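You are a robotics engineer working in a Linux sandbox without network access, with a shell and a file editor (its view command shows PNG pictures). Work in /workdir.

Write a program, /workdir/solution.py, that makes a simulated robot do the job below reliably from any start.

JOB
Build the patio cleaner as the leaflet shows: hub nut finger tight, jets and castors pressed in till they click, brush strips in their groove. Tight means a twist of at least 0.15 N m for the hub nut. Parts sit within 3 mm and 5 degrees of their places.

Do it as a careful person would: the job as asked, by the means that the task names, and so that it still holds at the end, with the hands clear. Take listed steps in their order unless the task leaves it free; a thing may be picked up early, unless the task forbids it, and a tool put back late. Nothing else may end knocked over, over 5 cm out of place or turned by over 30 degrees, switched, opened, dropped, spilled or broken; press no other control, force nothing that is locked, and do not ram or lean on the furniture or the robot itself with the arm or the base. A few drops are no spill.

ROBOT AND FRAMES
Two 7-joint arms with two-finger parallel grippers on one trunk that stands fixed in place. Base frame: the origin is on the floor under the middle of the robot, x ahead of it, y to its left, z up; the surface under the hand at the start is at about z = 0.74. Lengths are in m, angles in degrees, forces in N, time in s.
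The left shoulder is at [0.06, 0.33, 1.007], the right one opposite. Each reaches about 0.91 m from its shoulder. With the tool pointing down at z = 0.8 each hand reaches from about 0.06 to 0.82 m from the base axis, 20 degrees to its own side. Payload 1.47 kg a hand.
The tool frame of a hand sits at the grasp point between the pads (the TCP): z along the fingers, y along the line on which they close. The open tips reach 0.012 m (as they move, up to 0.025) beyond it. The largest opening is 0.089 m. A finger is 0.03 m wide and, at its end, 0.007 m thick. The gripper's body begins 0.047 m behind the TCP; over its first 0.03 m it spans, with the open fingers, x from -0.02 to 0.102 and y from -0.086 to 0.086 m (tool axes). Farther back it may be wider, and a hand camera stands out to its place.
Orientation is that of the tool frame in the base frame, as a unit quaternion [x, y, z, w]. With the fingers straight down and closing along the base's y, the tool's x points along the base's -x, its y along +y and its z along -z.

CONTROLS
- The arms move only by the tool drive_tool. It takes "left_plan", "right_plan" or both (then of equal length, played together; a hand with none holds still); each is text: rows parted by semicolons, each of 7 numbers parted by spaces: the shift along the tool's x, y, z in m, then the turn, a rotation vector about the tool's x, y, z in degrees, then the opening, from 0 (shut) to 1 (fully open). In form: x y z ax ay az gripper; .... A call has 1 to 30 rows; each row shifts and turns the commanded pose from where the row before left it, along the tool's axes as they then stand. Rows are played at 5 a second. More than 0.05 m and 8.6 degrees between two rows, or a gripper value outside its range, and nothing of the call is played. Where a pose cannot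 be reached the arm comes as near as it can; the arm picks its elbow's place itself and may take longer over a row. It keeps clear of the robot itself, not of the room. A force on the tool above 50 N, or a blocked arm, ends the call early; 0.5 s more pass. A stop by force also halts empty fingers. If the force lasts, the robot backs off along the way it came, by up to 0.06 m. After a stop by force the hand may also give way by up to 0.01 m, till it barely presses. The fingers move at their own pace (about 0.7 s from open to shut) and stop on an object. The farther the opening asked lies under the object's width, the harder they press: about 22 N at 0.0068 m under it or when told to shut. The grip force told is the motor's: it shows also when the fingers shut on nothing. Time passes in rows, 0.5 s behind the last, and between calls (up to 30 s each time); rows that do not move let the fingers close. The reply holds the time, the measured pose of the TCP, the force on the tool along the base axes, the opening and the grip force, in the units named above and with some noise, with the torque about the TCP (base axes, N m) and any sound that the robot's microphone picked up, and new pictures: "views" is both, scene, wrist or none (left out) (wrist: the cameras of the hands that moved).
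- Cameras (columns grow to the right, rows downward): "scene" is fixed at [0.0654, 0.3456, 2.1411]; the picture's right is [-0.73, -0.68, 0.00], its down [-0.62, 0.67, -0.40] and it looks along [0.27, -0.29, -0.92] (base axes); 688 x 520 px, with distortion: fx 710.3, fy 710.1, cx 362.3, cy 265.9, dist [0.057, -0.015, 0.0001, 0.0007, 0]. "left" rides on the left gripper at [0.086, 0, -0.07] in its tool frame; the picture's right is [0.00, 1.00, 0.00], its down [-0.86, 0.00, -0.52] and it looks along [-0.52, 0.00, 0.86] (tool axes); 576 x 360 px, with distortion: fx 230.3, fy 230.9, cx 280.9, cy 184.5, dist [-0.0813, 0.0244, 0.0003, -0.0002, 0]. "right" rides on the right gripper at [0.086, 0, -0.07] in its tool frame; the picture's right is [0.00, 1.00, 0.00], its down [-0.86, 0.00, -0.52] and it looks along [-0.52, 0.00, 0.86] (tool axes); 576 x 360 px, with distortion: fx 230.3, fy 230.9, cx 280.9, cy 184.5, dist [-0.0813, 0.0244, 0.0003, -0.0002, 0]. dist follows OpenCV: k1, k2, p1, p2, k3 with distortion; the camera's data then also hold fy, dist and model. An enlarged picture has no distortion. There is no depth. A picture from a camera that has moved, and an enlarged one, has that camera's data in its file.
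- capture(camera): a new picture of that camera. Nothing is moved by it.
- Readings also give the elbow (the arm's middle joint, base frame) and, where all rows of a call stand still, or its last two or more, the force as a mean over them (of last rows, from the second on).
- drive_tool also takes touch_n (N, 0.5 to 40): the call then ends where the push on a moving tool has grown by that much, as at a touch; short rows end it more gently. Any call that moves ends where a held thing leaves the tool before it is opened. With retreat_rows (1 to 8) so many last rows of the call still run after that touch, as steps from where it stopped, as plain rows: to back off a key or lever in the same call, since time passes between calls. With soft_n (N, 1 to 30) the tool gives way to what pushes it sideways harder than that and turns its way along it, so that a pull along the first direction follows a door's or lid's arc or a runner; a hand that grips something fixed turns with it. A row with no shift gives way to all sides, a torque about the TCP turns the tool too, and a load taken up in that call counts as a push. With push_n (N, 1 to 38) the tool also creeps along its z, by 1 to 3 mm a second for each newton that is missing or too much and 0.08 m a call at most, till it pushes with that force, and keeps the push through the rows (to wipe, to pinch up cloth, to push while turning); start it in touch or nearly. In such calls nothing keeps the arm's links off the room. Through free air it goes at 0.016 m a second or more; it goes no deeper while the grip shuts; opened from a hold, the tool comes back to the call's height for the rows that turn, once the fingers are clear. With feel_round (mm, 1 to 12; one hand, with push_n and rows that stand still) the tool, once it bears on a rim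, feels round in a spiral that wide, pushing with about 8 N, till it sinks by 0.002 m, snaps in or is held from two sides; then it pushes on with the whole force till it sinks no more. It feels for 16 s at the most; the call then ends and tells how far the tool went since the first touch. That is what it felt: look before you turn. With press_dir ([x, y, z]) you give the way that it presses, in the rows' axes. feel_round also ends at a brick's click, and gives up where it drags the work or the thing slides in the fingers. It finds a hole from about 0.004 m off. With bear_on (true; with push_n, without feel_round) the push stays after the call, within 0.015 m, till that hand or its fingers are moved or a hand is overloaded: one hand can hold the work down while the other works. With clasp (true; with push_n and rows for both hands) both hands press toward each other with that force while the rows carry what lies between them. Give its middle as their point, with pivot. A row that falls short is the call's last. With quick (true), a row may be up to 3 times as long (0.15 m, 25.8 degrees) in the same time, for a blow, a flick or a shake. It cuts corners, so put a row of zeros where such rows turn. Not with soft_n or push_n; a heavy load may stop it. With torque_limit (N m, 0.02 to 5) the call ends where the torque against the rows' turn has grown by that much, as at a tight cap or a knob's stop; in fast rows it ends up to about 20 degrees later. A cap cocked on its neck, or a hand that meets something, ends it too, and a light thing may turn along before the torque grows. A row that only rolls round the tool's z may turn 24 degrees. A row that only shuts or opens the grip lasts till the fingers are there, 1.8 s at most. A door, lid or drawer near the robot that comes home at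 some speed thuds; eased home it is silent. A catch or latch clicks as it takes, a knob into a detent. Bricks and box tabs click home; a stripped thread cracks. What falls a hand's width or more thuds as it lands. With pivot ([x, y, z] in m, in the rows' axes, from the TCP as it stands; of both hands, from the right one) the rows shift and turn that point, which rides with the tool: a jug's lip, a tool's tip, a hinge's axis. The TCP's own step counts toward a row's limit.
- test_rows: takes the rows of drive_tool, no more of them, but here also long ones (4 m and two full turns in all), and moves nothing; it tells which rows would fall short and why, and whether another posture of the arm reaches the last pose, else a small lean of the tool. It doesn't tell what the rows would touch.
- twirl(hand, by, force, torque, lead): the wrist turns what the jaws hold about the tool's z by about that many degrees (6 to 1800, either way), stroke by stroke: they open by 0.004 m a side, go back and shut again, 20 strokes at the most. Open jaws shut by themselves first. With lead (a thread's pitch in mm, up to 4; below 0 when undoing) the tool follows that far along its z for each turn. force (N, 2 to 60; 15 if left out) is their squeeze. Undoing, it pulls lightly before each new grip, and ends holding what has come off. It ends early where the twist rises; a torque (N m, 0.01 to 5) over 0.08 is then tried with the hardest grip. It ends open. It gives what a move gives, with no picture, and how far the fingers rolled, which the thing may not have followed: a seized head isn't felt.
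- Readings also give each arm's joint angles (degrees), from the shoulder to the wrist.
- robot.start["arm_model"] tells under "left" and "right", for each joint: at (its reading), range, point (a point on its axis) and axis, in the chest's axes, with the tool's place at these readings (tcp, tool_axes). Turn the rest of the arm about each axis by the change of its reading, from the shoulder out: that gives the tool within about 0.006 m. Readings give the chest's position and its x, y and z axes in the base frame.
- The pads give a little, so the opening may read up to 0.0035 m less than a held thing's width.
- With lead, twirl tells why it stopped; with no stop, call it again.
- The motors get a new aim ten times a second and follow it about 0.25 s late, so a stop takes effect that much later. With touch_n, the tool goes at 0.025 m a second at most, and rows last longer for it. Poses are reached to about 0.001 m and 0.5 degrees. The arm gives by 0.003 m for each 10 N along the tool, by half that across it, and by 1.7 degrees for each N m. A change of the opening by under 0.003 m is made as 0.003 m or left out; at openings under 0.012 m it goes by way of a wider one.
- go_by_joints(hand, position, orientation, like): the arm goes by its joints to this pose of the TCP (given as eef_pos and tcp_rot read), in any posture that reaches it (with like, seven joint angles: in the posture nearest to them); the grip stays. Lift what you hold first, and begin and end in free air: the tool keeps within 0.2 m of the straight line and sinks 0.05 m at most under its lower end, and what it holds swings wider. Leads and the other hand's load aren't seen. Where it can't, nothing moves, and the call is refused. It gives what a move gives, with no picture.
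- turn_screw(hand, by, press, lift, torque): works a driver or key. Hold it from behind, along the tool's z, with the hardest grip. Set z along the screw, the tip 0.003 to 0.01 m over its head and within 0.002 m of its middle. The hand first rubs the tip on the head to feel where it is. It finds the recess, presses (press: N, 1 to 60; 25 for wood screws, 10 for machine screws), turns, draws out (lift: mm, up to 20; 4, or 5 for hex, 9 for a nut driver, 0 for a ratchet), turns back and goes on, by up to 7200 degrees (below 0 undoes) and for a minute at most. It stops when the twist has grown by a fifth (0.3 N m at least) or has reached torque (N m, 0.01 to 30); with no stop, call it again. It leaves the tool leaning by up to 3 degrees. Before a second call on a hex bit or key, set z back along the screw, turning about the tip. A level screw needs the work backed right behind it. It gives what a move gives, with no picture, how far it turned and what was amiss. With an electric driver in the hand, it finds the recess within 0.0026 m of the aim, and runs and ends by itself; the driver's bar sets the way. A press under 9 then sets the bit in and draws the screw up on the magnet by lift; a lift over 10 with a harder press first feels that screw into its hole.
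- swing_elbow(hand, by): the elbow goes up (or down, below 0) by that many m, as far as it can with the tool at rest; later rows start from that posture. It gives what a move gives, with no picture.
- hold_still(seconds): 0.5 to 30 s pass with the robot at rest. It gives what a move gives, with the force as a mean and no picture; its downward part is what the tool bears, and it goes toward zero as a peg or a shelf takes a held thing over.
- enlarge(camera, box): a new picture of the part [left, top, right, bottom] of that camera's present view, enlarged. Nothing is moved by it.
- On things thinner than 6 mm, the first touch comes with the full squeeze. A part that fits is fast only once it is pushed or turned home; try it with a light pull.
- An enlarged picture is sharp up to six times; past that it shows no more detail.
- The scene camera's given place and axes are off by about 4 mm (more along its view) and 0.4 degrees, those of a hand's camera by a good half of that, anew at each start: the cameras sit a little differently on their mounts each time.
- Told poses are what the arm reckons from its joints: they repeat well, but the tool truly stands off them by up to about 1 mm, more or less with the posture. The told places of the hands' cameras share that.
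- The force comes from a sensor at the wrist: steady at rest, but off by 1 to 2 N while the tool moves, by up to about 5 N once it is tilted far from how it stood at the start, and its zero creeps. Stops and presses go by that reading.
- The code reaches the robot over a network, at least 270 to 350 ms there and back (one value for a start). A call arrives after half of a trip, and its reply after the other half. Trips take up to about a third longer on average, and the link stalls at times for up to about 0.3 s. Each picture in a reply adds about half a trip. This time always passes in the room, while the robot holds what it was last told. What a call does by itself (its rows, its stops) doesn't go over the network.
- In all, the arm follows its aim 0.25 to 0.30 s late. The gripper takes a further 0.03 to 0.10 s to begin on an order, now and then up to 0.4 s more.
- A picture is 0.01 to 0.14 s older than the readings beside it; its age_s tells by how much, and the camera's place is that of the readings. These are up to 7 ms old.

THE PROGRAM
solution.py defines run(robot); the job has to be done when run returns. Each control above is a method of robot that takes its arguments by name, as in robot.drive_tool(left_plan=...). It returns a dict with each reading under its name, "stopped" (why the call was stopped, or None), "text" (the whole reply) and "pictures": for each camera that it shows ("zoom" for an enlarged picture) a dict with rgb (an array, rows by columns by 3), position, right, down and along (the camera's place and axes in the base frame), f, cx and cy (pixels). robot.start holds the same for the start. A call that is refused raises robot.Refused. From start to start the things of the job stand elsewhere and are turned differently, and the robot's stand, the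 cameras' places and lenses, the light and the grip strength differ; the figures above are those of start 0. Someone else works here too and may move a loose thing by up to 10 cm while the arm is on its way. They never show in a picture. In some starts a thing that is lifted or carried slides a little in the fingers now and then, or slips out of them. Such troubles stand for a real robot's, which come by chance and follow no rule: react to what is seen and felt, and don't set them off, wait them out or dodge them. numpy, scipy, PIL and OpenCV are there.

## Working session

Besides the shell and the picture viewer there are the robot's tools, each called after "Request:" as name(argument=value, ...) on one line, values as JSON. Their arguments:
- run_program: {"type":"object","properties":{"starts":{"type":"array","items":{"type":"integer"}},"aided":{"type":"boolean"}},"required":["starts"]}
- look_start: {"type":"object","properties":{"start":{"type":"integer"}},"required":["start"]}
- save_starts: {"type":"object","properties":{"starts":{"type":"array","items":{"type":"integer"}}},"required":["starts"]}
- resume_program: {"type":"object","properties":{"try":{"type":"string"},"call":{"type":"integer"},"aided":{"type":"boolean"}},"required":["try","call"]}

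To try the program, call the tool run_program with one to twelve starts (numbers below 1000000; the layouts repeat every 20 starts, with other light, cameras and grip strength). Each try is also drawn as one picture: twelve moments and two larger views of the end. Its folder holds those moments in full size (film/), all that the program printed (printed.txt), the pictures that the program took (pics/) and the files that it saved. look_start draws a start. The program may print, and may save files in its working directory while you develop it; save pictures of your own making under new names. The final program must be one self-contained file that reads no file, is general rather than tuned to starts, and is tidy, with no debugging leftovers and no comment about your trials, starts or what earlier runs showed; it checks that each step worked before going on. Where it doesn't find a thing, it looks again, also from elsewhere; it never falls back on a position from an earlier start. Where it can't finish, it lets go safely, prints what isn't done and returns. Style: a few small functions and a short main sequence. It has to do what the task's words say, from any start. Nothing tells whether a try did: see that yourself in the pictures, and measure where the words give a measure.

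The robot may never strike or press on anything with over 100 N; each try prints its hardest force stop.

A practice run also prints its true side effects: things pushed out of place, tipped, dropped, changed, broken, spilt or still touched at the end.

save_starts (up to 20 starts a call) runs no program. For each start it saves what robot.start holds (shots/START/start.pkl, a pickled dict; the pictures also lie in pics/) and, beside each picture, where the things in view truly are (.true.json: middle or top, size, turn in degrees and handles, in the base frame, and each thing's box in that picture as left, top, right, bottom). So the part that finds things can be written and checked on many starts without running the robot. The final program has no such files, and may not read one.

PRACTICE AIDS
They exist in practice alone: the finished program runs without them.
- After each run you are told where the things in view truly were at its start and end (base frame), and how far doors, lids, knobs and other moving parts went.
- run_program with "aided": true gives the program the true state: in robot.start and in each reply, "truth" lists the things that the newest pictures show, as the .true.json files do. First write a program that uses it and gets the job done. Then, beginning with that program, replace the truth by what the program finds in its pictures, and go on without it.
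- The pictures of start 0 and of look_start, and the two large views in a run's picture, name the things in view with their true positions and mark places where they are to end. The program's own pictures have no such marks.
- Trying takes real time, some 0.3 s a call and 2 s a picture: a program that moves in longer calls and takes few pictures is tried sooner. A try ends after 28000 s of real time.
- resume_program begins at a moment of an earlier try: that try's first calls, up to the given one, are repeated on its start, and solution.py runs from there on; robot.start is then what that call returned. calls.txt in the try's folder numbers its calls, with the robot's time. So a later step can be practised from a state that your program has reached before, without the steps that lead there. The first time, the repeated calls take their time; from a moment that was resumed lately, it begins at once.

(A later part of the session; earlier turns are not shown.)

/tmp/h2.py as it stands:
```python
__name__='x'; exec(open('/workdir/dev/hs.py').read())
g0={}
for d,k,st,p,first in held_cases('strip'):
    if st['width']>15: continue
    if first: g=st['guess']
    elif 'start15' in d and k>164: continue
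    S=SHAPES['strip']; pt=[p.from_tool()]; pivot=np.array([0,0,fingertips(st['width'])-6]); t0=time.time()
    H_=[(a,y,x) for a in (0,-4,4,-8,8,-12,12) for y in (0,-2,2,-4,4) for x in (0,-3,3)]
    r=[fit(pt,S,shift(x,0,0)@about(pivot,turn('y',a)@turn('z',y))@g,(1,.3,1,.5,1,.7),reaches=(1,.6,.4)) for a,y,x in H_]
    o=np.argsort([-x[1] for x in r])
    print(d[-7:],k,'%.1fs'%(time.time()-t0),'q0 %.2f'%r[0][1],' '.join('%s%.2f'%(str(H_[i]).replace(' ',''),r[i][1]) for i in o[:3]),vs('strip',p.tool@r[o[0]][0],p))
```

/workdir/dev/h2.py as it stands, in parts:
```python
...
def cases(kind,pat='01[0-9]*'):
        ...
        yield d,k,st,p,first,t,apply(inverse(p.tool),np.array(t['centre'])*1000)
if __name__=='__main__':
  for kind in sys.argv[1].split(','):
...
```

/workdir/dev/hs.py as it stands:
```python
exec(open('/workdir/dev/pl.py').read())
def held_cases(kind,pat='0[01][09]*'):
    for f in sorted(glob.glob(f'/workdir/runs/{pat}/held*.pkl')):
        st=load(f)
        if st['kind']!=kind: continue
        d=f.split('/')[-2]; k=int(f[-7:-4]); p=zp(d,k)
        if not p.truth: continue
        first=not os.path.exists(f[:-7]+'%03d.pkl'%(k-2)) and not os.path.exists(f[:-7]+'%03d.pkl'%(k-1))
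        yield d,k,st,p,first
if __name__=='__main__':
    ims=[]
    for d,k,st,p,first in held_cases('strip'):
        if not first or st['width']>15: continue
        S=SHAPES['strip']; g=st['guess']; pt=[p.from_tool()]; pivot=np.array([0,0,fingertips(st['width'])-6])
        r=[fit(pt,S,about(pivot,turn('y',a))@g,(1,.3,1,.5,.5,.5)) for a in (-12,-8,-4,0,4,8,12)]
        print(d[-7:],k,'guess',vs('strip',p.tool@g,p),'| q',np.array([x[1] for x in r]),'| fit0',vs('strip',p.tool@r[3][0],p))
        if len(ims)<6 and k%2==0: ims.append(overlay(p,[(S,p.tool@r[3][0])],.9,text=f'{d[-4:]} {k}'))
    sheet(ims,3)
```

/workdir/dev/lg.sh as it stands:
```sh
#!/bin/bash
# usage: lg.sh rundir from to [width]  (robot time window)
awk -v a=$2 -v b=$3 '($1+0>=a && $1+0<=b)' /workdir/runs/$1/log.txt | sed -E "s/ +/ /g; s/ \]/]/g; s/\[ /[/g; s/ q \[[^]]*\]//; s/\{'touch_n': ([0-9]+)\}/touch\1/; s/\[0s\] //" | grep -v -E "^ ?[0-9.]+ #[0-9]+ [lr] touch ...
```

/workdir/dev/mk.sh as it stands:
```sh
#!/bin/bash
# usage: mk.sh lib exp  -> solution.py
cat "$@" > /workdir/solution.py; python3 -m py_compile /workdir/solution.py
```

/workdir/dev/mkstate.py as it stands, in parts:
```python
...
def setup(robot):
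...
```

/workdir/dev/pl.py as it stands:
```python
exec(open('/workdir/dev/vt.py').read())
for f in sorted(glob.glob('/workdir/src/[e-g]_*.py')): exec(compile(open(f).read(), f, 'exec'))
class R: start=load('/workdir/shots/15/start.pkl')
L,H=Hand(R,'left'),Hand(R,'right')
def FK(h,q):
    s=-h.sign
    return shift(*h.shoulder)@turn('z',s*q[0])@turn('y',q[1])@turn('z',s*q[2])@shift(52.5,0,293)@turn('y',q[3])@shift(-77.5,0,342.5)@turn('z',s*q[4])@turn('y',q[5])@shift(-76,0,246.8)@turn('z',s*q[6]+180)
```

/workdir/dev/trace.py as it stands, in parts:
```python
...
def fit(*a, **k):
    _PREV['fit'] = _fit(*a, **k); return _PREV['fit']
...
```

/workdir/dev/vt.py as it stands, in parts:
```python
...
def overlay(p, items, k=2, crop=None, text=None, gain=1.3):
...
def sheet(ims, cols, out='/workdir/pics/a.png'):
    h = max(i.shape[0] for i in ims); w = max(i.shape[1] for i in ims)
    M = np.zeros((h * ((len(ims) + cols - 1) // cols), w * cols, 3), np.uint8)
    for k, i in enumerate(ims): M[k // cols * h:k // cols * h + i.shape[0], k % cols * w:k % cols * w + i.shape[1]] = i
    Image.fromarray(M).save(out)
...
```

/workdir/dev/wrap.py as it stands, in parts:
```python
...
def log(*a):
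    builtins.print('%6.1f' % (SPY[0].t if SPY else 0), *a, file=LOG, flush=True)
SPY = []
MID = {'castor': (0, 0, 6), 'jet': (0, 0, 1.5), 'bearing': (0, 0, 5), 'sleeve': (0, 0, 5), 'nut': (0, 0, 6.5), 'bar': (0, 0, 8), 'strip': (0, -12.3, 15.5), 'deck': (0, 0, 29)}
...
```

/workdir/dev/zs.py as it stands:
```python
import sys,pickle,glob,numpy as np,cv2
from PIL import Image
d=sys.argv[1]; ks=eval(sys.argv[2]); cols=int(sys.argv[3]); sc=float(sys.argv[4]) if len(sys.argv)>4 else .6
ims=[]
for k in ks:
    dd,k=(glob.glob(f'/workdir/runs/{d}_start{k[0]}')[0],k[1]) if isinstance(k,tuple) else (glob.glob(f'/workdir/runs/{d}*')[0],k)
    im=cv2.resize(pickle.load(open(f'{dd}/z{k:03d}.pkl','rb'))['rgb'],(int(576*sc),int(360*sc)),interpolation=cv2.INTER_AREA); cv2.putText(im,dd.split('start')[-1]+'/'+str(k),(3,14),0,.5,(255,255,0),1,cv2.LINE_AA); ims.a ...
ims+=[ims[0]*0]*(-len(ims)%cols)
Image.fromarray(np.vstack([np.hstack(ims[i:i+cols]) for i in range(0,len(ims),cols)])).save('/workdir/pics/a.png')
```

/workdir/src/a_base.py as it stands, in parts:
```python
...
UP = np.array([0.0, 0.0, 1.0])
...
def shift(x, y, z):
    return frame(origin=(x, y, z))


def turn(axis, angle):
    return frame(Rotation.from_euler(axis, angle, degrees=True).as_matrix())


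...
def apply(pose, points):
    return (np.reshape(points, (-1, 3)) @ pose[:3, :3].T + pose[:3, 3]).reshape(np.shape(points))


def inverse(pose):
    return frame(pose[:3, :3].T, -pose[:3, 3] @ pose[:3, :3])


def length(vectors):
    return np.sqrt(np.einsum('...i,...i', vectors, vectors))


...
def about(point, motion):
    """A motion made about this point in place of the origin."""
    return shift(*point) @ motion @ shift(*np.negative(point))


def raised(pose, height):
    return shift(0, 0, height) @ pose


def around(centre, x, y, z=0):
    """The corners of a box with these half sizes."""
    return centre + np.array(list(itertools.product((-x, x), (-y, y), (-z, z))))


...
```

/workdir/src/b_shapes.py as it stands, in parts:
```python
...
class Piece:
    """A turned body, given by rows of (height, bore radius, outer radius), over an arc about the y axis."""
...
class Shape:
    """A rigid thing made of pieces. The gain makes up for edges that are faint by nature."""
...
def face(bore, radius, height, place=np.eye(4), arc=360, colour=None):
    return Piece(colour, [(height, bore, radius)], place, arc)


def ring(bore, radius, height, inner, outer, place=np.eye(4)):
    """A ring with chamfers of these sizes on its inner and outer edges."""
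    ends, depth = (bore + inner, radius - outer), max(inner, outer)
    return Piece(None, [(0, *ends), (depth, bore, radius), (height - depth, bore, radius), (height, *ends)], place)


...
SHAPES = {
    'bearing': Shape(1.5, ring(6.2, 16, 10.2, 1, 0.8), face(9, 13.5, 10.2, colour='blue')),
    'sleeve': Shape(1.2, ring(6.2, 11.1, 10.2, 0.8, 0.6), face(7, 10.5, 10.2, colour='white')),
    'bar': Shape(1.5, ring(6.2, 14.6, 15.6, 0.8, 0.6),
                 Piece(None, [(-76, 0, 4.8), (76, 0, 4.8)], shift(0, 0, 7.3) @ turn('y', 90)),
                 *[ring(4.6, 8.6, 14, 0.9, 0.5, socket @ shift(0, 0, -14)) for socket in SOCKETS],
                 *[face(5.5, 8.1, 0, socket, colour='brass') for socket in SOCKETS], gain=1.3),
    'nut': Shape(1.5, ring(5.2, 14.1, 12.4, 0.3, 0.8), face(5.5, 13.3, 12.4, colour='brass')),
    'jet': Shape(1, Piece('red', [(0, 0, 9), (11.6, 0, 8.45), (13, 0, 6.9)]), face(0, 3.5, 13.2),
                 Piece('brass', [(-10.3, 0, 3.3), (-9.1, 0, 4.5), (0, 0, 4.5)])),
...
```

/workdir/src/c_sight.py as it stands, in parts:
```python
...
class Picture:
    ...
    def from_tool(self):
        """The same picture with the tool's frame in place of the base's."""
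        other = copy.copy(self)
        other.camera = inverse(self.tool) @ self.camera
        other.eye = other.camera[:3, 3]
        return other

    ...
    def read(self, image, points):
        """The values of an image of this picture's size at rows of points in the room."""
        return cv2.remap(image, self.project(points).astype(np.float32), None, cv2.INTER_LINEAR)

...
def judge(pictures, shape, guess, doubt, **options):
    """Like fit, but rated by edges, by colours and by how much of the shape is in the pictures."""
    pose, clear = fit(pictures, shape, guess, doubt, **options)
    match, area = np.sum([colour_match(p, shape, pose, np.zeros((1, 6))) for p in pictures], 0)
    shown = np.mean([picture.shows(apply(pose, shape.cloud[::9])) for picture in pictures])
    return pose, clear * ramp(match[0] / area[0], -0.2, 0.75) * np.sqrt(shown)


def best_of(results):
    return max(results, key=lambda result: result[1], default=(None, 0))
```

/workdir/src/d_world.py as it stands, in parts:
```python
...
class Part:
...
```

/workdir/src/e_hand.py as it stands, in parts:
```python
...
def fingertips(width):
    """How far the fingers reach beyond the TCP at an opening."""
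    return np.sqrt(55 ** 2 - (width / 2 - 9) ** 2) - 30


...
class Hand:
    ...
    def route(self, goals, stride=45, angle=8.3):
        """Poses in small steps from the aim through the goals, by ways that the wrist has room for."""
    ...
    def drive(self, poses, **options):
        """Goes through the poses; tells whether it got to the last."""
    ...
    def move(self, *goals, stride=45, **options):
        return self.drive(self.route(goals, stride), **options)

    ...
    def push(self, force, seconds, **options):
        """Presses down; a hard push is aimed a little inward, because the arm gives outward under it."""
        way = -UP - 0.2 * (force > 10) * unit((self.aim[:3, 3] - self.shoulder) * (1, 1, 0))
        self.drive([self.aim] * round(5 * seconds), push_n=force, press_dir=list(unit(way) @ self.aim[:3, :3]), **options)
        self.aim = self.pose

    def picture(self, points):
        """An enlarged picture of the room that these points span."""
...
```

```bash
cd /workdir && dev/lg.sh 018_start8 165 215 190 | grep -v -E " scan |follow_deck" ; echo ...; dev/lg.sh 018_start8 835 1030 230 | grep -v -E " scan |follow_deck"; echo; dev/lg.sh 018_start6 160 245 190 | grep -v -E " scan |follow_deck"
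```

```text
 177.6 pick z20 #56 ok w31.5 fit q0.82 d [-0.5 0.2 0.4 -0. -0. -0.2]
 186.6 measure_held z21 #59 bearing [494 -99 829] err [0.5 0.5 0.7] tilt 0/1 yaw 45.2/116.0 q0.77 slide [0.4 0.1 -1.3 -0.4 -0.1 -0.5]
 186.6 line_up z22 #60 [1s] LOST
 200.0 release before z23 r [605 76 780] lean 32 cam+32 roll 42 w31.3 bearing [604 80 756] err [-1. 1. -0.5] tilt 0/0 yaw 138.9/-150.0
 201.9 release opened z24 r [604 76 780] lean 32 cam+32 roll 42 w39.1 bearing [604 80 756] err [-1. 1. 0.5] tilt 0/0 yaw 138.9/-150.0
 205.0 release back z25 r [602 63 816] lean 32 cam+32 roll 43 w39.6 bearing [604 80 756] err [-1. 1. 0.5] tilt 0/0 yaw 138.9/-150.0
 206.7 lay_down z25 #68 [2s] bearing [604. 80. 750.] tilt 0 r [601 63 856] lean 32 cam+32 roll 43
...
 843.3 inspect z77 #299 [1s] jet [468 -367 758] err [-0.2 -0.7 -0.6] tilt 93/93 yaw -19.0/-33.0 q0.69
 843.3 choose_way z77 #299 [1s] NONE
 858.4 #303 r touch6 [467.1 -369.7 787.] w0.0 F [-0.2 0.5 0.2] ['touched']
 859.5 shove z77 #304 [1s] jet from [468.2 -365.2 758.5] by [-15.6 -16.7 0.] q1.0
 871.2 inspect z79 #309 [1s] jet [457 -378 758] err [0.2 -0.7 -0.5] tilt 93/93 yaw -44.0/-58.0 q0.70
 871.2 choose_way z79 #310 [1s] c27.0 r [446 -389 780] lean 50 cam+50 roll 55 w18+10 in hand [-10. 0. 22.]
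 889.7 pick z80 #318 ok w17.3 fit q0.70 d [-0.6 0.3 0.1 -0. 0. -0.1]
 898.4 REFUSED go_by_joints it found no way there; nothing moved
 907.2 travel z80 #323 SHORT r [473 -178 837] lean 44 cam-44 roll 146 miss [-38.3 -14.4 169.6 57.3 3.8 -137.]
 907.2 measure_held z81 #324 jet [429 -194 980] err [-0. 0.2 -0.2] tilt 43/43 yaw -71.0/4.0 q0.71 slide [0.5 0.1 0.8 -0.1 0.2 0.2]
 914.3 measure_held z83 #327 jet [495 -182 823] err [0.1 1.3 0.] tilt 1/1 yaw -15.9/64.0 q0.74 slide [0.7 -0.1 -0.7 -0.2 -1. 0.3]
 914.3 line_up z83 #327 [1s] r [499 -162 818] lean 42 cam-42 roll 55
 918.4 lower_in z83 #329 True off [0. 0. 0.]
 932.7 #336 r {'push_n': 14} [496.2 -183.9 829.1] w0.0 F [-1.1 -0.6 13.8] ['heard: snap']
 934.0 press_home z83 #337 True
 950.8 look_at_seat z87 #348 [3s] jet [495 -182 797] err [0.9 0.1 -0.7] tilt 0/0 yaw 89.6/61.0 q0.77 off [-0.1 0.5 -0.1] ['bar 89.9']
 950.8 install z87 #348 [11s] ======== jet True
 962.2 inspect z89 #352 [2s] castor [468 -295 764] err [0.5 0.3 -0.7] tilt 101/100 yaw -125.2/-166.0 q0.62
 971.4 choose_way z89 #355 [2s] c20.1 l [453 -291 784] lean 52 cam+48 roll 18 w26+10 in hand [-10. 0. 21.9]
 997.4 pick z90 #366 ok w6.4 fit q0.66 d [0.2 -0.3 0. 0.2 0.3 0.2]
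 997.4 line_up z90 #366 LOST
 999.8 #367 l {} [453.8 -284.5 878.5] w0.0 F [-0.5 0.7 0.] ['stopped in row 3 (left hand): the held thing left the tool; the commanded pose is now the measured one']
 999.8 travel z90 #367 SHORT l [499 342 806] lean 41 cam+37 roll 83 miss [-44.9 -627. 72.9 4.6 -11.5 -123.6]
 999.8 lay_down z90 #367 [1s] LOST
1029.4 inspect z94 #378 [2s] castor [470 -292 765] err [0.1 0.2 -0.5] tilt 101/101 yaw -124.2/100.0 q0.64

 162.2 inspect z19 #53 [1s] bearing [313 -204 752] err [0.6 0.3 -0.4] tilt 29/29 yaw -89.8/-156.0 q0.68
 162.2 choose_way z19 #54 c7.1 r [301 -204 772] lean 14 cam+0 roll -1 w32+10 in hand [10. -0. 21.6]
 178.7 pick z20 #62 ok w31.7 fit q0.80 d [-0.1 -0.1 -0.1 0. -0.2 0.]
 182.4 measure_held z21 #64 bearing [496 0 828] err [0.2 -0.4 -0.8] tilt 1/1 yaw -105.1/-174.0 q0.77 slide [-0.4 0.2 0. -0.7 -0. 0.6]
 182.4 line_up z22 #65 [1s] LOST
 194.1 release before z23 r [345 136 780] lean 26 cam-26 roll 10 w31.7 bearing [346 136 756] err [0.7 -0.3 -0.5] tilt 0/0 yaw -52.0/-122.0
 196.1 release opened z24 r [345 136 780] lean 26 cam-26 roll 10 w39.5 bearing [346 136 756] err [0.7 -0.3 0.5] tilt 0/0 yaw -52.0/-123.0
 199.2 release back z25 r [350 146 817] lean 26 cam-26 roll 10 w39.5 bearing [346 136 756] err [0.7 -0.3 0.5] tilt 0/0 yaw -52.0/-123.0
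 201.7 lay_down z25 #73 [2s] bearing [345.7 135.7 750.] tilt 0 r [350 146 857] lean 26 cam-26 roll 10
 219.1 inspect z27 #79 [1s] bearing [345 137 756] err [-0.4 0.5 0.8] tilt 0/0 yaw 0.8/-123.0 q0.70
 219.1 choose_way z27 #80 [1s] c8.3 l [345 137 777] lean 0 cam-0 roll -4 w32+10 in hand [0. -0. 21.6]
 225.7 pick z28 #83 FAILED w46.0 fit q0.17 d [-1.9 -0.3 0.2 0. 0. 0.]
```

```bash
cd /workdir && cat dev/mkstate.py dev/x_state.py | cut -c1-220; cat dev/x_clear.py | head -20 | cut -c1-200; sed -n 166,184p runs/018_start2/calls.txt | cut -c1-150; ls runs/018_start2/state*
```

```text
import pickle,sys,numpy as np
run,f=sys.argv[1:3]; st=pickle.load(open(f'/workdir/runs/{run}/{f}.pkl','rb'))
if 'cal' not in st:
    import glob
    st['cal']=pickle.load(open(sorted(glob.glob(f'/workdir/runs/{run}/state*.pkl'))[-1],'rb'))['cal']
s=pickle.load(open('/workdir/shots/%s/start.pkl'%run.split('start')[1],'rb'))
st['lens']={k:{a:b for a,b in s['pictures'][k].items() if a!='rgb'} for k in ('left','right')}
open('/workdir/dev/x_state.py','w').write('''
STATE = pickle.loads(%r)
def setup(robot):
    robot = Spy(robot); st = STATE
    robot.start = dict(robot.start, pictures={k: dict(v, rgb=np.zeros((360, 576, 3))) for k, v in st['lens'].items()})
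    left, right = hands = Hand(robot, 'left'), Hand(robot, 'right')
    left.other, right.other = right, left
    world = World(st['board']); world.leaflet = st['leaflet']; world.deck = st['deck']
    world.loose = [Part(*p) for p in st['loose']]; world.built = [Part(*p) for p in st['built']]
    for h, (m, g) in zip(hands, st['cal']): h.mount, h.grey = m, g
    return hands, world
'''%pickle.dumps(st))

STATE = pickle.loads(b'\x80\x04\x95\xf5\x11\x00\x00\x00\x00\x00\x00}\x94(\x8c\x03cal\x94]\x94(\x8c\x16numpy._core.multiarray\x94\x8c\x0c_reconstruct\x94\x93\x94\x8c\x05numpy\x94\x8c\x07ndarray\x94\x93\x94K\x00\x85\x94C\x
def setup(robot):
    robot = Spy(robot); st = STATE
    robot.start = dict(robot.start, pictures={k: dict(v, rgb=np.zeros((360, 576, 3))) for k, v in st['lens'].items()})
    left, right = hands = Hand(robot, 'left'), Hand(robot, 'right')
    left.other, right.other = right, left
    world = World(st['board'], st['leaflet']); world.deck = st['deck']
    world.loose = [Part(*p) for p in st['loose']]; world.built = [Part(*p) for p in st['built']]
    for h, (m, g) in zip(hands, st['cal']): h.mount, h.grey = m, g
    return hands, world

def run(robot):
    hands, world = setup(robot)
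    hand = hands[0]; take_turn(hand, world)
    for opening, tilts in ((39, [('x', 0), ('x', 50), ('x', 55), ('x', 60), ('x', 65), ('x', 70)]), (18, [('x', 40), ('x', 50), ('x', 60), ('x', 70)]), (26, [('y', 50), ('y', 60), ('y', 70)])):
        hand.grip(opening)
        for axis, a in tilts:
            poses = np.array([shift(700, 560, 0) @ downward(yaw) @ turn(axis, s * a) for yaw in range(0, 360, 15) for s in ((1, -1) if axis == 'x' else (1, -1))])
            poses = poses[poses[:, 2, 0] >= -0.01]
            skin = gripper_skin(hand.width, hand.width)
            poses = np.array([raised(p, TABLE - apply(p, skin)[:, 2].min()) for p in poses])
            pose = poses[(hand.effort(poses) + Room(world).tightness(raised(poses, 3), skin)).argmin()]
            hand.move(raised(hand.aim, 40)); hand.move(raised(pose, 12)); hand.catch_up()
            hand.move(raised(pose, -30), stride=2, touch_n=2)
            log('CLEAR', axis, a, 'w%.1f' % hand.width, 'tcp above table %.1f' % (hand.pose[2, 3] - TABLE), 'model %.1f' % (pose[2, 3] - TABLE), 'lowest skin', skin[apply(pose, skin)[:, 2].argmin()])
        hand.move(raised(hand.aim, 40))
166 397.1 s drive_tool
167 398.3 s drive_tool
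168 399.8 s drive_tool
169 403.5 s drive_tool
170 403.8 s enlarge
171 404.5 s enlarge
172 406.4 s drive_tool
173 408.3 s drive_tool
174 409.5 s drive_tool
175 411.2 s drive_tool
176 412.2 s drive_tool
177 413.8 s drive_tool
178 416.1 s drive_tool
179 418.4 s drive_tool
180 419.6 s drive_tool
181 422.1 s drive_tool
182 423.3 s drive_tool
183 424.8 s drive_tool
184 427.4 s drive_tool
runs/018_start2/state0094.pkl
runs/018_start2/state0127.pkl
runs/018_start2/state0155.pkl
runs/018_start2/state0477.pkl
```

```bash
cd /workdir && cat dev/vt.py | cut -c1-250; python3 dev/zs.py 018 "[(9,65),(9,66),(9,67),(2,75),(2,76),(9,72)]" 3 0.75
```

```text
"""dev helpers for offline vision tests"""
import pickle, glob, sys, time, os
import numpy as np, cv2
from PIL import Image
np.set_printoptions(precision=2, suppress=True, linewidth=200)
for f in sorted(glob.glob('/workdir/src/[a-d]_*.py')): exec(compile(open(f).read(), f, 'exec'))
def load(f): return pickle.load(open(f, 'rb'))
def pic(f, mount=MOUNT, grey=None):
    d = load(f); p = Picture(d, mount, grey); p.rgb = d['rgb']; p.truth = d.get('truth') or []; p.name = f; return p
def overlay(p, items, k=2, crop=None, text=None, gain=1.3):
    im = cv2.resize(np.clip(p.rgb * gain, 0, 255).astype(np.uint8), None, fx=k, fy=k, interpolation=cv2.INTER_CUBIC); allp = []
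    for shape, pose in items:
        P, _ = shape.edges(apply(inverse(pose), p.camera[:3, 3])); uv = (p.project(apply(pose, P)) + .5) * k - .5; allp.append(uv)
        for u, v in uv:
            if abs(u) < 1e4 and abs(v) < 1e4: cv2.circle(im, (int(u * 16), int(v * 16)), 12, (255, 0, 255), -1, cv2.LINE_AA, 4)
    if crop:
        uv = np.vstack(allp); c = ((uv.min(0) + uv.max(0)) / 2); 
        im = cv2.getRectSubPix(im, crop, (float(round(c[0])), float(round(c[1]))))
    if text: cv2.putText(im, text, (3, 14), 0, 0.45, (255, 255, 0), 1, cv2.LINE_AA)
    return im
def sheet(ims, cols, out='/workdir/pics/a.png'):
    h = max(i.shape[0] for i in ims); w = max(i.shape[1] for i in ims)
    M = np.zeros((h * ((len(ims) + cols - 1) // cols), w * cols, 3), np.uint8)
    for k, i in enumerate(ims): M[k // cols * h:k // cols * h + i.shape[0], k % cols * w:k % cols * w + i.shape[1]] = i
    Image.fromarray(M).save(out)
def tr(p, name, near=None):
    c = [t for t in p.truth if name in t['name']]
    if not c: return None
    if near is None: return min(c, key=lambda t: length(p.project(np.array(t['centre']) * 1000) - [288, 179]))
    return min(c, key=lambda t: length(np.array(t['centre']) * 1000 - near))
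MID = {'castor': (0, 0, 6), 'jet': (0, 0, 1.5), 'bearing': (0, 0, 5), 'sleeve': (0, 0, 5), 'nut': (0, 0, 6.5), 'bar': (0, 0, 8), 'strip': (0, -12.3, 15.5), 'deck': (0, 0, 29)}
def zp(d, k, mount=None):
    f = glob.glob(f'/workdir/runs/{d}/z{k:03d}.pkl')[0]; x = load(f); return pic(f, x['mount'] if mount is None else mount, x['grey'])
def vs(kind, pose, p):
    c = apply(pose, MID[kind]); t = tr(p, kind, c)
    if t is None: return 'none'
    return 'err %s tilt %.1f/%d yaw %.1f/%.0f' % ((c - np.array(t['centre']) * 1000).round(1), angle_between(pose[:3, 2], UP), t['tilt'], azimuth(pose[:3, 0]), t['yaw'])
```

View /workdir/pics/a.png

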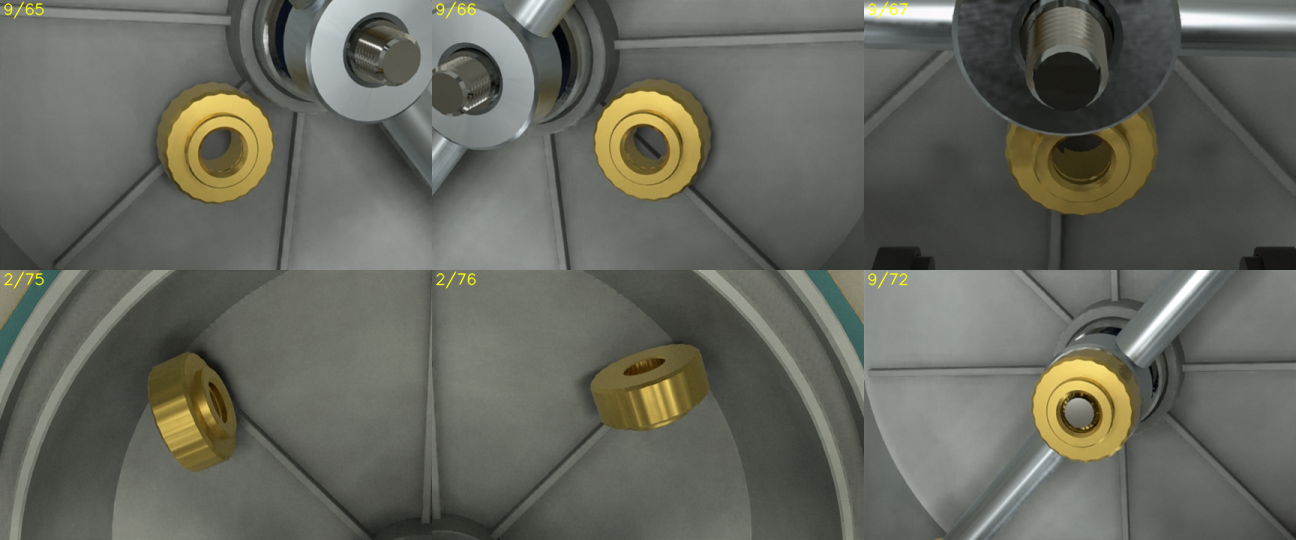

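```bash
cd /workdir && cat > dev/n1.py <<'E'
exec(open('/workdir/dev/h2.py').read())
def nut(R=13.9,H=13,rb=9.3,hb=2,bore=5.2,ch=.6,cb=1):
    return Shape(1.5, ring(bore,R,H-hb,.3,ch,shift(0,0,hb)), Piece(None,[(0,bore+cb,rb-.5),(cb,bore,rb),(hb,bore,rb)]), face(5.5,13.3,H,colour='brass'))
sets=[]
for d,ks,T in (('018_start9',(65,66),shift(459,96,767.5)@turn('x',180)),('018_start2',(75,76),None),('018_start9',(45,46),shift(342,78,750)),('018_start2',(51,52),shift(292,-384,750)),('018_start9',(70,72),shift(495,100,810.5)@turn('x',180)),('018_start9',(68,),0),('018_start9',(48,),0),('018_start2',(54,),0)):
    ps=[zp(d,k) for k in ks]
    if T is None:
        c=np.array(tr(ps[0],'nut')['centre'])*1000
        T,q=best_of(fit(ps,nut(),shift(*c)@turn('z',y)@turn('x',90)@shift(0,0,-6.5),(2,10),span=3) for y in range(0,360,15)); print(q)
    elif np.isscalar(T):
        t=tr(ps[0],'nut'); T=shift(*np.array(t['centre'])*1000)@turn('x',180*(t['tilt']>90))@shift(0,0,-6.5)
    sets.append([ps,fit(ps,nut(),T,(2,3),span=2)[0]])
P=dict(R=13.9,H=13,rb=9.3,hb=2,bore=5.2,ch=.6,cb=1)
def score(P):
    S=nut(**P); return np.mean([fit(ps,S,T,(2,3),reaches=(.5,.3,.25))[1] for ps,T in sets])
for it in range(2):
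    for k in P:
        vals=P[k]+np.array([-.6,-.3,-.15,0,.15,.3,.6]); vals=vals[vals>.1]; s=[score({**P,k:v}) for v in vals]; P[k]=float(vals[np.argmax(s)])
        for x in sets: x[1]=fit(x[0],nut(**P),x[1],(2,3))[0]
    print({k:round(v,2) for k,v in P.items()},max(s))
S=nut(**P)
for ps,T in sets: print(vs('nut',T,ps[0]),'%.2f'%fit(ps,S,T,(2,3))[1])
sheet([overlay(p,[(S,T)],1.2,(330,300)) for ps,T in sets for p in ps][:13],5)
E
OMP_NUM_THREADS=1 python3 dev/n1.py
```

```text
Traceback (most recent call last):
  File "/workdir/dev/n1.py", line 1, in <module>
    exec(open('/workdir/dev/h2.py').read())
    ~~~~^^^^^^^^^^^^^^^^^^^^^^^^^^^^^^^^^^^
  File "<string>", line 14, in <module>
IndexError: list index out of range
```

View /workdir/pics/a.png

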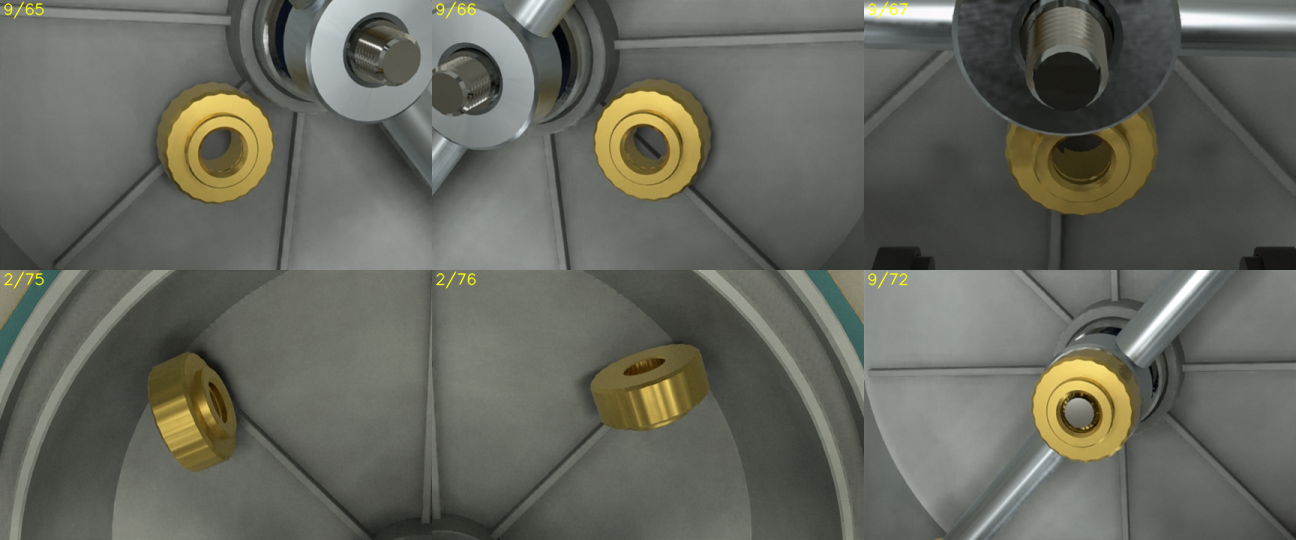

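```bash
cd /workdir && sed -i "s/^if __name__=='__main__':/if sys.argv[0].endswith('h2.py'):/" dev/h2.py && OMP_NUM_THREADS=1 python3 dev/n1.py
```

```text
0.591917129870761
{'R': 13.9, 'H': 12.7, 'rb': 9.0, 'hb': 2.3, 'bore': 5.35, 'ch': 0.6, 'cb': 0.85} 0.6119110648406368
{'R': 13.9, 'H': 12.85, 'rb': 9.0, 'hb': 2.45, 'bore': 5.35, 'ch': 0.6, 'cb': 0.85} 0.6148611939335196
err [ 0.  -0.6  0.5] tilt 179.4/180 yaw 0.0/-87 0.69
err [-0.8 -0.8 -0.8] tilt 90.3/90 yaw 155.8/156 0.63
err [-0.5 -0.7  0.9] tilt 0.6/0 yaw 0.0/91 0.70
err [-0.4 -0.8  0.4] tilt 2.0/0 yaw 0.0/-113 0.65
err [-0.2 -1.1  0.2] tilt 179.7/180 yaw -0.0/-120 0.70
err [-0.5 -0.9  0.6] tilt 178.3/178 yaw -0.0/-117 0.73
err [-1.2 -0.7 -0.4] tilt 1.0/1 yaw 0.0/77 0.70
err [-1.2 -2.2 -0.7] tilt 1.0/0 yaw -0.0/-73 0.72
```

View /workdir/pics/a.png

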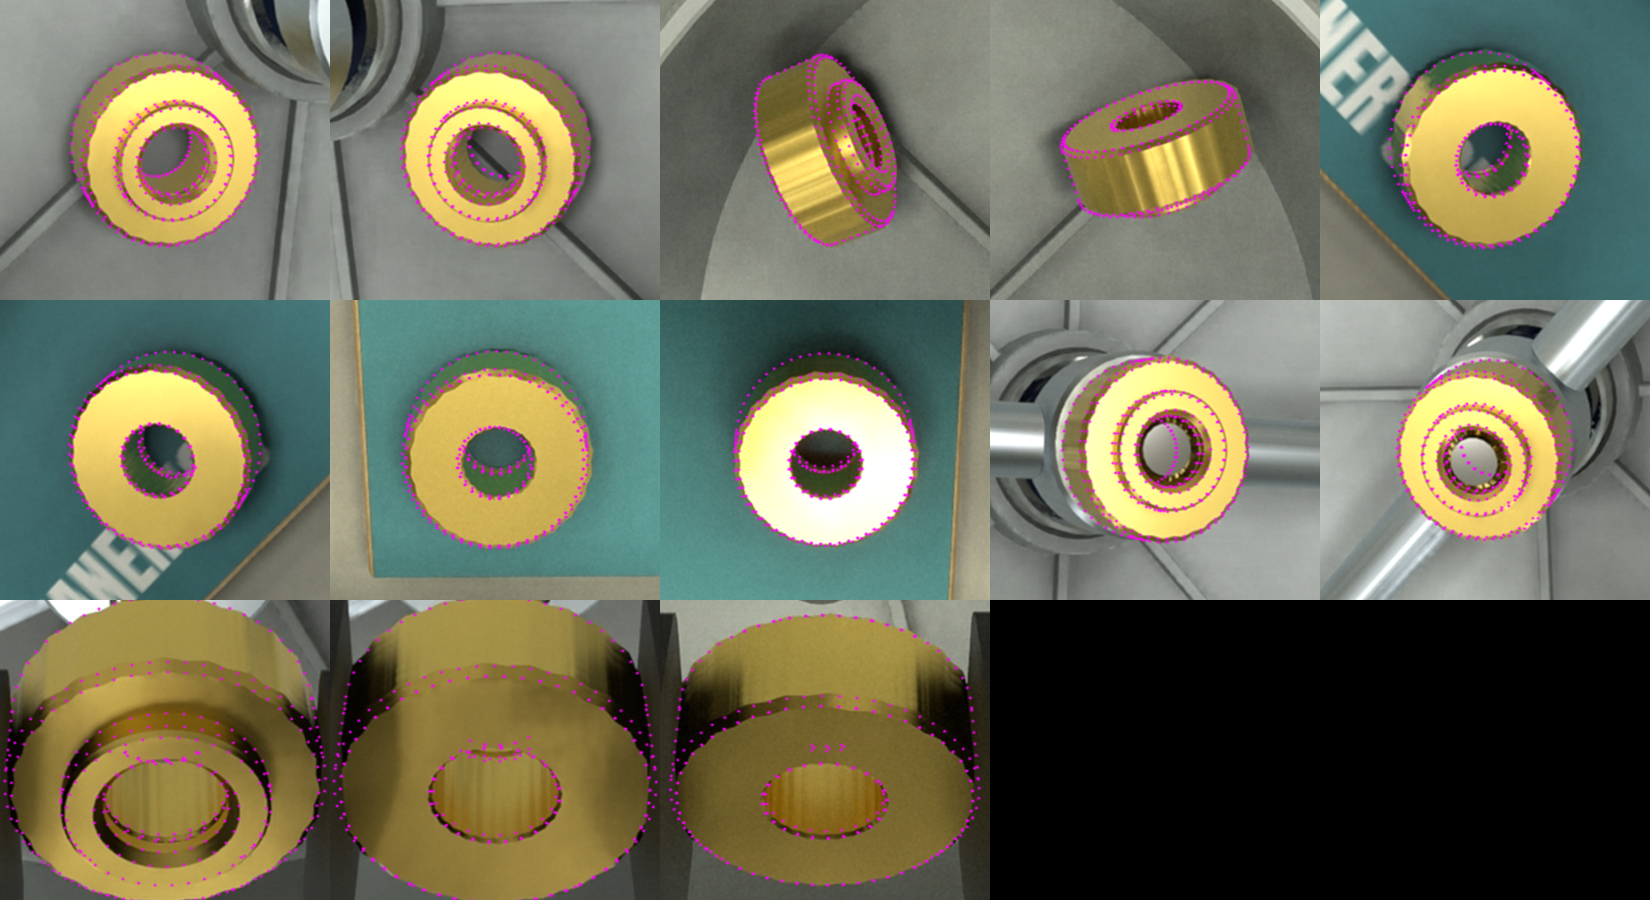

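```bash
cd /workdir && python3 - <<'E'
import re
s=open('src/b_shapes.py').read()
s=s.replace("""    'nut': Shape(1.5, ring(5.2, 14.1, 12.4, 0.3, 0.8), face(5.5, 13.3, 12.4, colour='brass')),
""","""    'nut': Shape(1.5, ring(5.35, 13.9, 10.5, 0.3, 0.6, shift(0, 0, 2.4), 'brass'),
                 Piece(None, [(0, 6.2, 8.5), (0.85, 5.35, 9), (2.4, 5.35, 9)])),
""")
s=s.replace("def ring(bore, radius, height, inner, outer, place=np.eye(4)):","def ring(bore, radius, height, inner, outer, place=np.eye(4), colour=None):").replace("return Piece(None, [(0, *ends)","return Piece(colour, [(0, *ends)")
open('src/b_shapes.py','w').write(s)
E
cat > dev/h3.py <<'E'
exec(open('/workdir/dev/h2.py').read())
def mh(p,st,dx):
    pictures=[p.from_tool()]; S=SHAPES[st['kind']]; g=st['guess']; pivot=(fingertips(st['width'])-6)*UP
    doubt,span,pitches=(dx,.3,2,1.5,4,2),3*(st['kind']!='bar'),np.arange(-15,16,5)
    fits=[fit(pictures,S,about(pivot,turn('y',a))@g,doubt,span) for a in pitches]
    i=np.argmax([c-abs(a)/1000 for (_,c),a in zip(fits,pitches)])
    if dx>1: return fit(pictures,S,fits[i][0],doubt,reaches=(.8,.5,.4))
    return fits[i]
for kind in sys.argv[1].split(','):
    C=[c for c in cases(kind) if c[4]]
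    for dx in (2,.3,.15):
        F=np.array([apply(mh(p,st,dx)[0],MID[kind])-tc for d,k,st,p,first,t,tc in C])
        print(kind,dx,len(F),'mean',F.mean(0),'sd',F.std(0),'max',np.abs(F).max(0))
E
OMP_NUM_THREADS=1 python3 dev/h3.py nut,sleeve,bearing
```

```text
nut 2 36 mean [-0.41  0.33  0.4 ] sd [0.91 0.79 0.79] max [2.36 1.8  2.21]
nut 0.3 36 mean [-0.28  0.3   0.28] sd [0.84 0.78 0.7 ] max [2.04 1.81 2.14]
nut 0.15 36 mean [-0.28  0.3   0.27] sd [0.84 0.78 0.69] max [2.01 1.81 2.16]
sleeve 2 34 mean [-0.84  0.33  0.87] sd [0.7  0.6  0.59] max [1.93 1.83 2.45]
sleeve 0.3 34 mean [-0.63  0.3   0.65] sd [0.72 0.59 0.61] max [1.67 1.69 2.39]
sleeve 0.15 34 mean [-0.65  0.3   0.66] sd [0.73 0.6  0.64] max [1.7  1.75 2.38]
bearing 2 37 mean [-0.13  0.31  0.19] sd [0.71 0.67 0.56] max [1.62 1.62 1.74]
bearing 0.3 37 mean [-0.19  0.29  0.25] sd [0.64 0.66 0.54] max [1.49 1.64 1.27]
bearing 0.15 37 mean [-0.17  0.29  0.23] sd [0.63 0.66 0.54] max [1.58 1.64 1.41]
```

```bash
cd /workdir && cat >> dev/h2.py <<'E'
import re
def deck_err(d,k):
    m=re.search(r'follow_deck z%d #\d+ \[\d+s\] True deck \[[^]]*\] err \[([^]]*)\]'%(k+1),open(f'/workdir/runs/{d}/log.txt').read())
    return m and np.array(m.group(1).split(),float)
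E
python3 - <<'E'
s=open('/workdir/dev/h3.py').read()
s=s[:s.index('for kind in sys')]+'''for kind in sys.argv[1].split(','):
    C=[c for c in cases(kind) if c[4] and deck_err(*c[:2]) is not None]
    for dx in (0,2,.3):
        F=np.array([apply(mh(p,st,dx)[0] if dx else st['guess'],MID[kind])-tc-deck_err(d,k)@p.tool[:3,:3] for d,k,st,p,first,t,tc in C])
        print(kind,dx,len(F),'mean',F.mean(0),'sd',F.std(0),'max',np.abs(F).max(0),'radial',np.sort(length(F[:,:2]))[-5:])
'''
open('/workdir/dev/h3.py','w').write(s)
E
OMP_NUM_THREADS=1 python3 dev/h3.py nut,sleeve,bearing,jet
```

```text
nut 0 36 mean [ 0.08 -0.08  0.24] sd [0.78 0.35 0.59] max [1.96 1.04 1.46] radial [1.25 1.37 1.38 1.95 1.96]
nut 2 36 mean [-0.28  0.2   0.5 ] sd [0.73 0.39 0.56] max [1.97 0.89 2.22] radial [1.49 1.64 1.65 1.72 2.06]
nut 0.3 36 mean [-0.15  0.17  0.37] sd [0.72 0.37 0.48] max [1.76 0.87 1.35] radial [1.26 1.26 1.33 1.51 1.83]
sleeve 0 34 mean [-0.09  0.16  0.16] sd [0.42 0.38 0.75] max [0.93 0.83 1.73] radial [0.81 0.82 0.83 0.94 1.1 ]
sleeve 2 34 mean [-0.76  0.41  0.99] sd [0.39 0.45 0.33] max [1.48 1.62 1.65] radial [1.52 1.54 1.57 1.62 1.73]
sleeve 0.3 34 mean [-0.56  0.38  0.78] sd [0.45 0.42 0.45] max [1.39 1.52 1.81] radial [1.27 1.32 1.33 1.42 1.53]
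bearing 0 37 mean [-0.07  0.14  0.5 ] sd [0.51 0.35 0.72] max [1.12 0.91 2.23] radial [1.1  1.1  1.11 1.13 1.28]
bearing 2 37 mean [-0.09  0.39  0.36] sd [0.4  0.41 0.31] max [0.85 1.62 0.94] radial [0.95 1.02 1.12 1.36 1.62]
bearing 0.3 37 mean [-0.15  0.37  0.42] sd [0.38 0.4  0.39] max [1.06 1.57 1.25] radial [0.97 0.98 1.07 1.28 1.6 ]
jet 0 16 mean [-0.33 -0.26  0.33] sd [0.94 0.59 0.71] max [2.26 1.13 1.55] radial [1.17 1.46 1.47 1.64 2.27]
jet 2 16 mean [-0.84 -0.08  0.37] sd [0.59 0.51 0.52] max [1.89 1.29 1.45] radial [1.34 1.52 1.58 1.66 1.96]
jet 0.3 16 mean [-0.61 -0.08  0.09] sd [0.76 0.54 0.71] max [1.59 1.29 1.76] radial [1.33 1.53 1.57 1.6  1.65]
```

```bash
cd /workdir && python3 dev/mkstate.py 018_start2 state0155 && cat > dev/x_nut.py <<'E'

def run(robot):
    hands, world = setup(robot)
    hand = hands[1]; hand.opening = 0
    def truth(name):
        hand.picture(around(hand.aim[:3, 3], 60, 60)); return np.array([t['centre'] for t in SPY[0].truth if name in t['name']][0]) * 1000
    nut, deck = truth('nut'), truth('deck')
    hand.held = Part('nut', inverse(hand.aim) @ shift(*nut - 6.5 * UP))
    home = shift(*(deck - nut)[:2], 750 + 56 + 6.5 - nut[2]) @ hand.aim
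    log(nut, deck, home[:3, 3])
    for off in ((0, 0), (1, 0), (2, 0), (0, 2.5), (-2, -2), (-3.5, 0), (0, -1.5)):
        end = shift(*off, 0) @ home
        hand.drive(hand.route([raised(end, 7)]) + [raised(end, 7)] * 2)
        hand.move(raised(end, -2), stride=2, touch_n=4)
        log('OFF', off, 'touch', (hand.pose - home)[:3, 3], truth('nut') - deck)
        hand.push(8, 1, feel_round=3)
        log('   felt', (hand.pose - home)[:3, 3], truth('nut') - deck)
        hand.move(raised(hand.aim, 10), stride=3, touch_n=5)
E
dev/mk.sh src/[a-g]_*.py dev/wrap.py dev/x_state.py dev/x_nut.py
```

```text
(no output)
```

Request:
resume_program(try="018_start2", call=171, aided=true)

```text
start 2: the program ran to its end; ended at 569 s after 44 calls; force stops 0; side effects: patio nut is still touched; picture: runs/019_start2/film.png
truly, at the start (base frame, m): ball bearing middle [0.266, -0.238, 0.754], turned 106.0 degrees; nylon sleeve middle [0.32, -0.27, 0.755], turned -90.0 degrees; spray bar middle [0.382, -0.319, 0.758], turned 80.0 degrees; brush strip middle [0.323, 0.228, 0.766], turned -85.0 degrees; brush strip middle [0.395, 0.19, 0.766], turned -90.0 degrees; brush strip middle [0.467, 0.226, 0.766], turned 93.0 degrees; brush strip middle [0.552, 0.247, 0.766], turned -71.0 degrees; hub nut middle [0.292, -0.384, 0.757], turned -113.0 degrees; water jet middle [0.447, -0.255, 0.764], turned -90.0 degrees; water jet middle [0.563, -0.309, 0.759], turned -155.0 degrees; ball castor middle [0.604, -0.224, 0.753], turned -62.0 degrees; ball castor middle [0.479, -0.217, 0.764], turned -123.0 degrees; ball castor middle [0.45, -0.403, 0.764], turned 86.0 degrees; ball castor middle [0.509, -0.41, 0.763], turned 158.0 degrees; cleaner deck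 middle [0.445, -0.05, 0.779], turned -90.0 degrees; cleaner job board middle [0.425, -0.05, 0.754], turned -90.0 degrees
truly, at the end (base frame, m): ball bearing middle [0.443, -0.053, 0.765], turned 156.0 degrees; nylon sleeve middle [0.443, -0.053, 0.775], turned -81.0 degrees; spray bar middle [0.443, -0.053, 0.788], turned 84.0 degrees; brush strip middle [0.324, 0.228, 0.766], turned -85.0 degrees; brush strip middle [0.396, 0.19, 0.766], turned -90.0 degrees; brush strip middle [0.467, 0.226, 0.766], turned 93.0 degrees; brush strip middle [0.552, 0.247, 0.766], turned -71.0 degrees; hub nut middle [0.443, -0.053, 0.813], turned -74.0 degrees; water jet middle [0.447, -0.255, 0.764], turned -90.0 degrees; water jet middle [0.563, -0.309, 0.759], turned -155.0 degrees; ball castor middle [0.604, -0.224, 0.753], turned -62.0 degrees; ball castor middle [0.479, -0.217, 0.764], turned -123.0 degrees; ball castor middle [0.45, -0.403, 0.764], turned 86.0 degrees; ball castor middle [0.509, -0.411, 0.763], turned 167.0 degrees; cleaner deck middle [0.443, -0.053, 0.779], turned -96.0 degrees; cleaner job board middle [0.425, -0.05, 0.754], turned -90.0 degrees
```

```bash
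cd /workdir && sed -E "s/ +/ /g; s/ q \[[^]]*\]//; s/'press_dir[^]]*\]//" runs/019_start2/log.txt | grep -v "touch_n" | cut -c1-330
```

```text
 0.0 [446. -50. 829.] [446. -50. 779.] [449.2 -48.6 833.8]
 409.3 OFF (0, 0) touch [0.1 0.7 0.3] [ 0. 0. 34.]
 427.2 #6 r {'push_n': 8, 'feel_round': 3} [449.3 -45.8 833. ] w26.3 F [-1.9 -5. 8.5] ['the right tool went since the first touch: [0.0, 0.0022, -0.0014]']
 427.2 felt [ 0.1 2.8 -0.8] [ 0. 2. 34.]
 432.8 OFF (1, 0) touch [ 1.8 0.6 -1. ] [ 1. 0. 36.]
 450.7 #12 r {'push_n': 8, 'feel_round': 3} [450.2 -45.2 832.4] w26.3 F [-1.5 -5.1 10. ] ['the right tool went since the first touch: [-0.0011, 0.0026, -0.0003]']
 450.7 felt [ 1. 3.4 -1.4] [ 0. 3. 34.]
 455.9 OFF (2, 0) touch [ 0.8 2.1 -1.6] [ 0. 1. 34.]
 473.8 #18 r {'push_n': 8, 'feel_round': 3} [452.3 -49.5 831.5] w26.3 F [1.8 3. 6.1] ['the right tool went since the first touch: [0.0022, -0.0032, -0.0009]']
 473.8 felt [ 3.1 -0.9 -2.3] [ 2. -2. 34.]
 478.9 OFF (0, 2.5) touch [ 0.9 3.5 -2.6] [ 0. 2. 34.]
 496.8 #24 r {'push_n': 8, 'feel_round': 3} [452.6 -44.3 830.7] w26.3 F [-3.4 2.3 7. ] ['the right tool went since the first touch: [0.0023, 0.0008, -0.0008]']
 496.8 felt [ 3.4 4.3 -3.1] [ 2. 3. 34.]
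 502.1 OFF (-2, -2) touch [-2. -2.8 -2.5] [-4. -4. 35.]
 520.0 #30 r {'push_n': 8, 'feel_round': 3} [445.9 -48.3 829.7] w26.3 F [-1.8 -4.4 8.8] ['the right tool went since the first touch: [-0.0012, 0.0032, -0.0007]']
 520.0 felt [-3.3 0.3 -4.1] [-5. -1. 34.]
 525.4 OFF (-3.5, 0) touch [-3.4 0.9 -2.2] [-5. -1. 36.]
 543.4 #36 r {'push_n': 8, 'feel_round': 3} [444.3 -45.7 829. ] w26.3 F [-1. -5.9 9.2] ['the right tool went since the first touch: [-0.0015, 0.0022, -0.0007]']
 543.4 felt [-4.9 2.9 -4.8] [-7. 1. 34.]
 548.8 OFF (0, -1.5) touch [ 0.4 -0.6 -1.8] [-2. -2. 37.]
 566.7 #42 r {'push_n': 8, 'feel_round': 3} [449.4 -51. 828.2] w26.3 F [-1.2 -5.2 9.6] ['the right tool went since the first touch: [-0.0003, -0.0019, -0.0026]']
 566.7 felt [ 0.2 -2.4 -5.6] [-2. -4. 34.]
```

```bash
cd /workdir && cat > dev/h4.py <<'E'
exec(open('/workdir/dev/h2.py').read())
S=SHAPES['strip']; ims=[]
for d,k,st,p,first,t,tc in cases('strip'):
    if not first or st['width']>15: continue
    g=st['guess']; ge=apply(g,MID['strip'])-tc
    if abs(ge[2])<2.5 and k%9: continue
    pt=[p.from_tool()]; pivot=(fingertips(st['width'])-6)*UP
    R=[best_of(judge(pt,S,shift(0,0,z)@about(pivot,turn('z',y))@g,(1,.3,1,.5,.5,1.5)) for y in (-3,0,3)) for z in (-4,0,3,6,9)]
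    print(d[-9:],k,'gerr',ge,'t',t['tilt'],'q',np.array([r[1] for r in R]),'zerr',np.array([(apply(r[0],MID['strip'])-tc)[2] for r in R]).round(1))
    if abs(ge[2])>2.5: ims.append(overlay(p,[(S,p.tool@st['pose'])],.9,text=f'{d[-4:]} {k}'))
sheet(ims,3)
E
OMP_NUM_THREADS=1 python3 dev/h4.py
```

```text
0_start15 216 gerr [-0.15  0.79  0.05] t 0 q [0.33 0.35 0.31 0.29 0.31] zerr [-4.3 -0.4  2.8  5.9  9. ]
3_start15 27 gerr [-0.   -0.64 -0.3 ] t 0 q [0.39 0.42 0.42 0.35 0.34] zerr [-3.9 -0.   2.   4.9  8.3]
3_start15 36 gerr [-0.38  0.45  0.2 ] t 0 q [0.34 0.45 0.4  0.4  0.39] zerr [-4.   0.1  3.5  5.5  9.1]
3_start15 45 gerr [0.26 1.15 0.23] t 0 q [0.33 0.41 0.36 0.35 0.35] zerr [-4.6 -0.2  3.4  6.3  8.9]
3_start15 54 gerr [-0.31 -0.67  0.68] t 0 q [0.42 0.49 0.42 0.4  0.39] zerr [-3.3  0.9  3.8  5.9  9.1]
4_start15 126 gerr [ 0.03 -0.63 -1.01] t 0 q [0.36 0.43 0.44 0.38 0.36] zerr [-5.2 -0.5  1.3  4.   7.6]
4_start15 135 gerr [-0.05  1.42  1.  ] t 0 q [0.37 0.42 0.37 0.36 0.35] zerr [-2.9  0.6  3.9  6.5  9.7]
4_start15 144 gerr [-1.01  0.01  0.54] t 0 q [0.33 0.43 0.38 0.34 0.34] zerr [-3.5 -0.   3.7  6.1  9.4]
4_start15 153 gerr [-0.02 -0.11 -0.74] t 1 q [0.36 0.48 0.48 0.43 0.34] zerr [-4.7  0.   2.   5.2  8.2]
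4_start16 225 gerr [-0.07 -0.06  1.08] t 0 q [0.44 0.46 0.43 0.44 0.41] zerr [-2.3  1.1  4.2  7.   9.9]
14_start5 153 gerr [ 0.56 -0.6  -3.25] t 4 q [0.34 0.39 0.39 0.39 0.34] zerr [-7.4 -3.1 -0.2  2.5  5.4]
14_start5 173 gerr [ 0.01 -1.24  3.61] t 1 q [0.44 0.43 0.43 0.4  0.36] zerr [ 0.5  4.4  6.6  9.1 12.7]
18_start7 149 gerr [ 0.78  1.84 -7.82] t 3 q [0.35 0.37 0.37 0.41 0.39] zerr [-12.1  -7.5  -4.8  -2.3   0.9]
```

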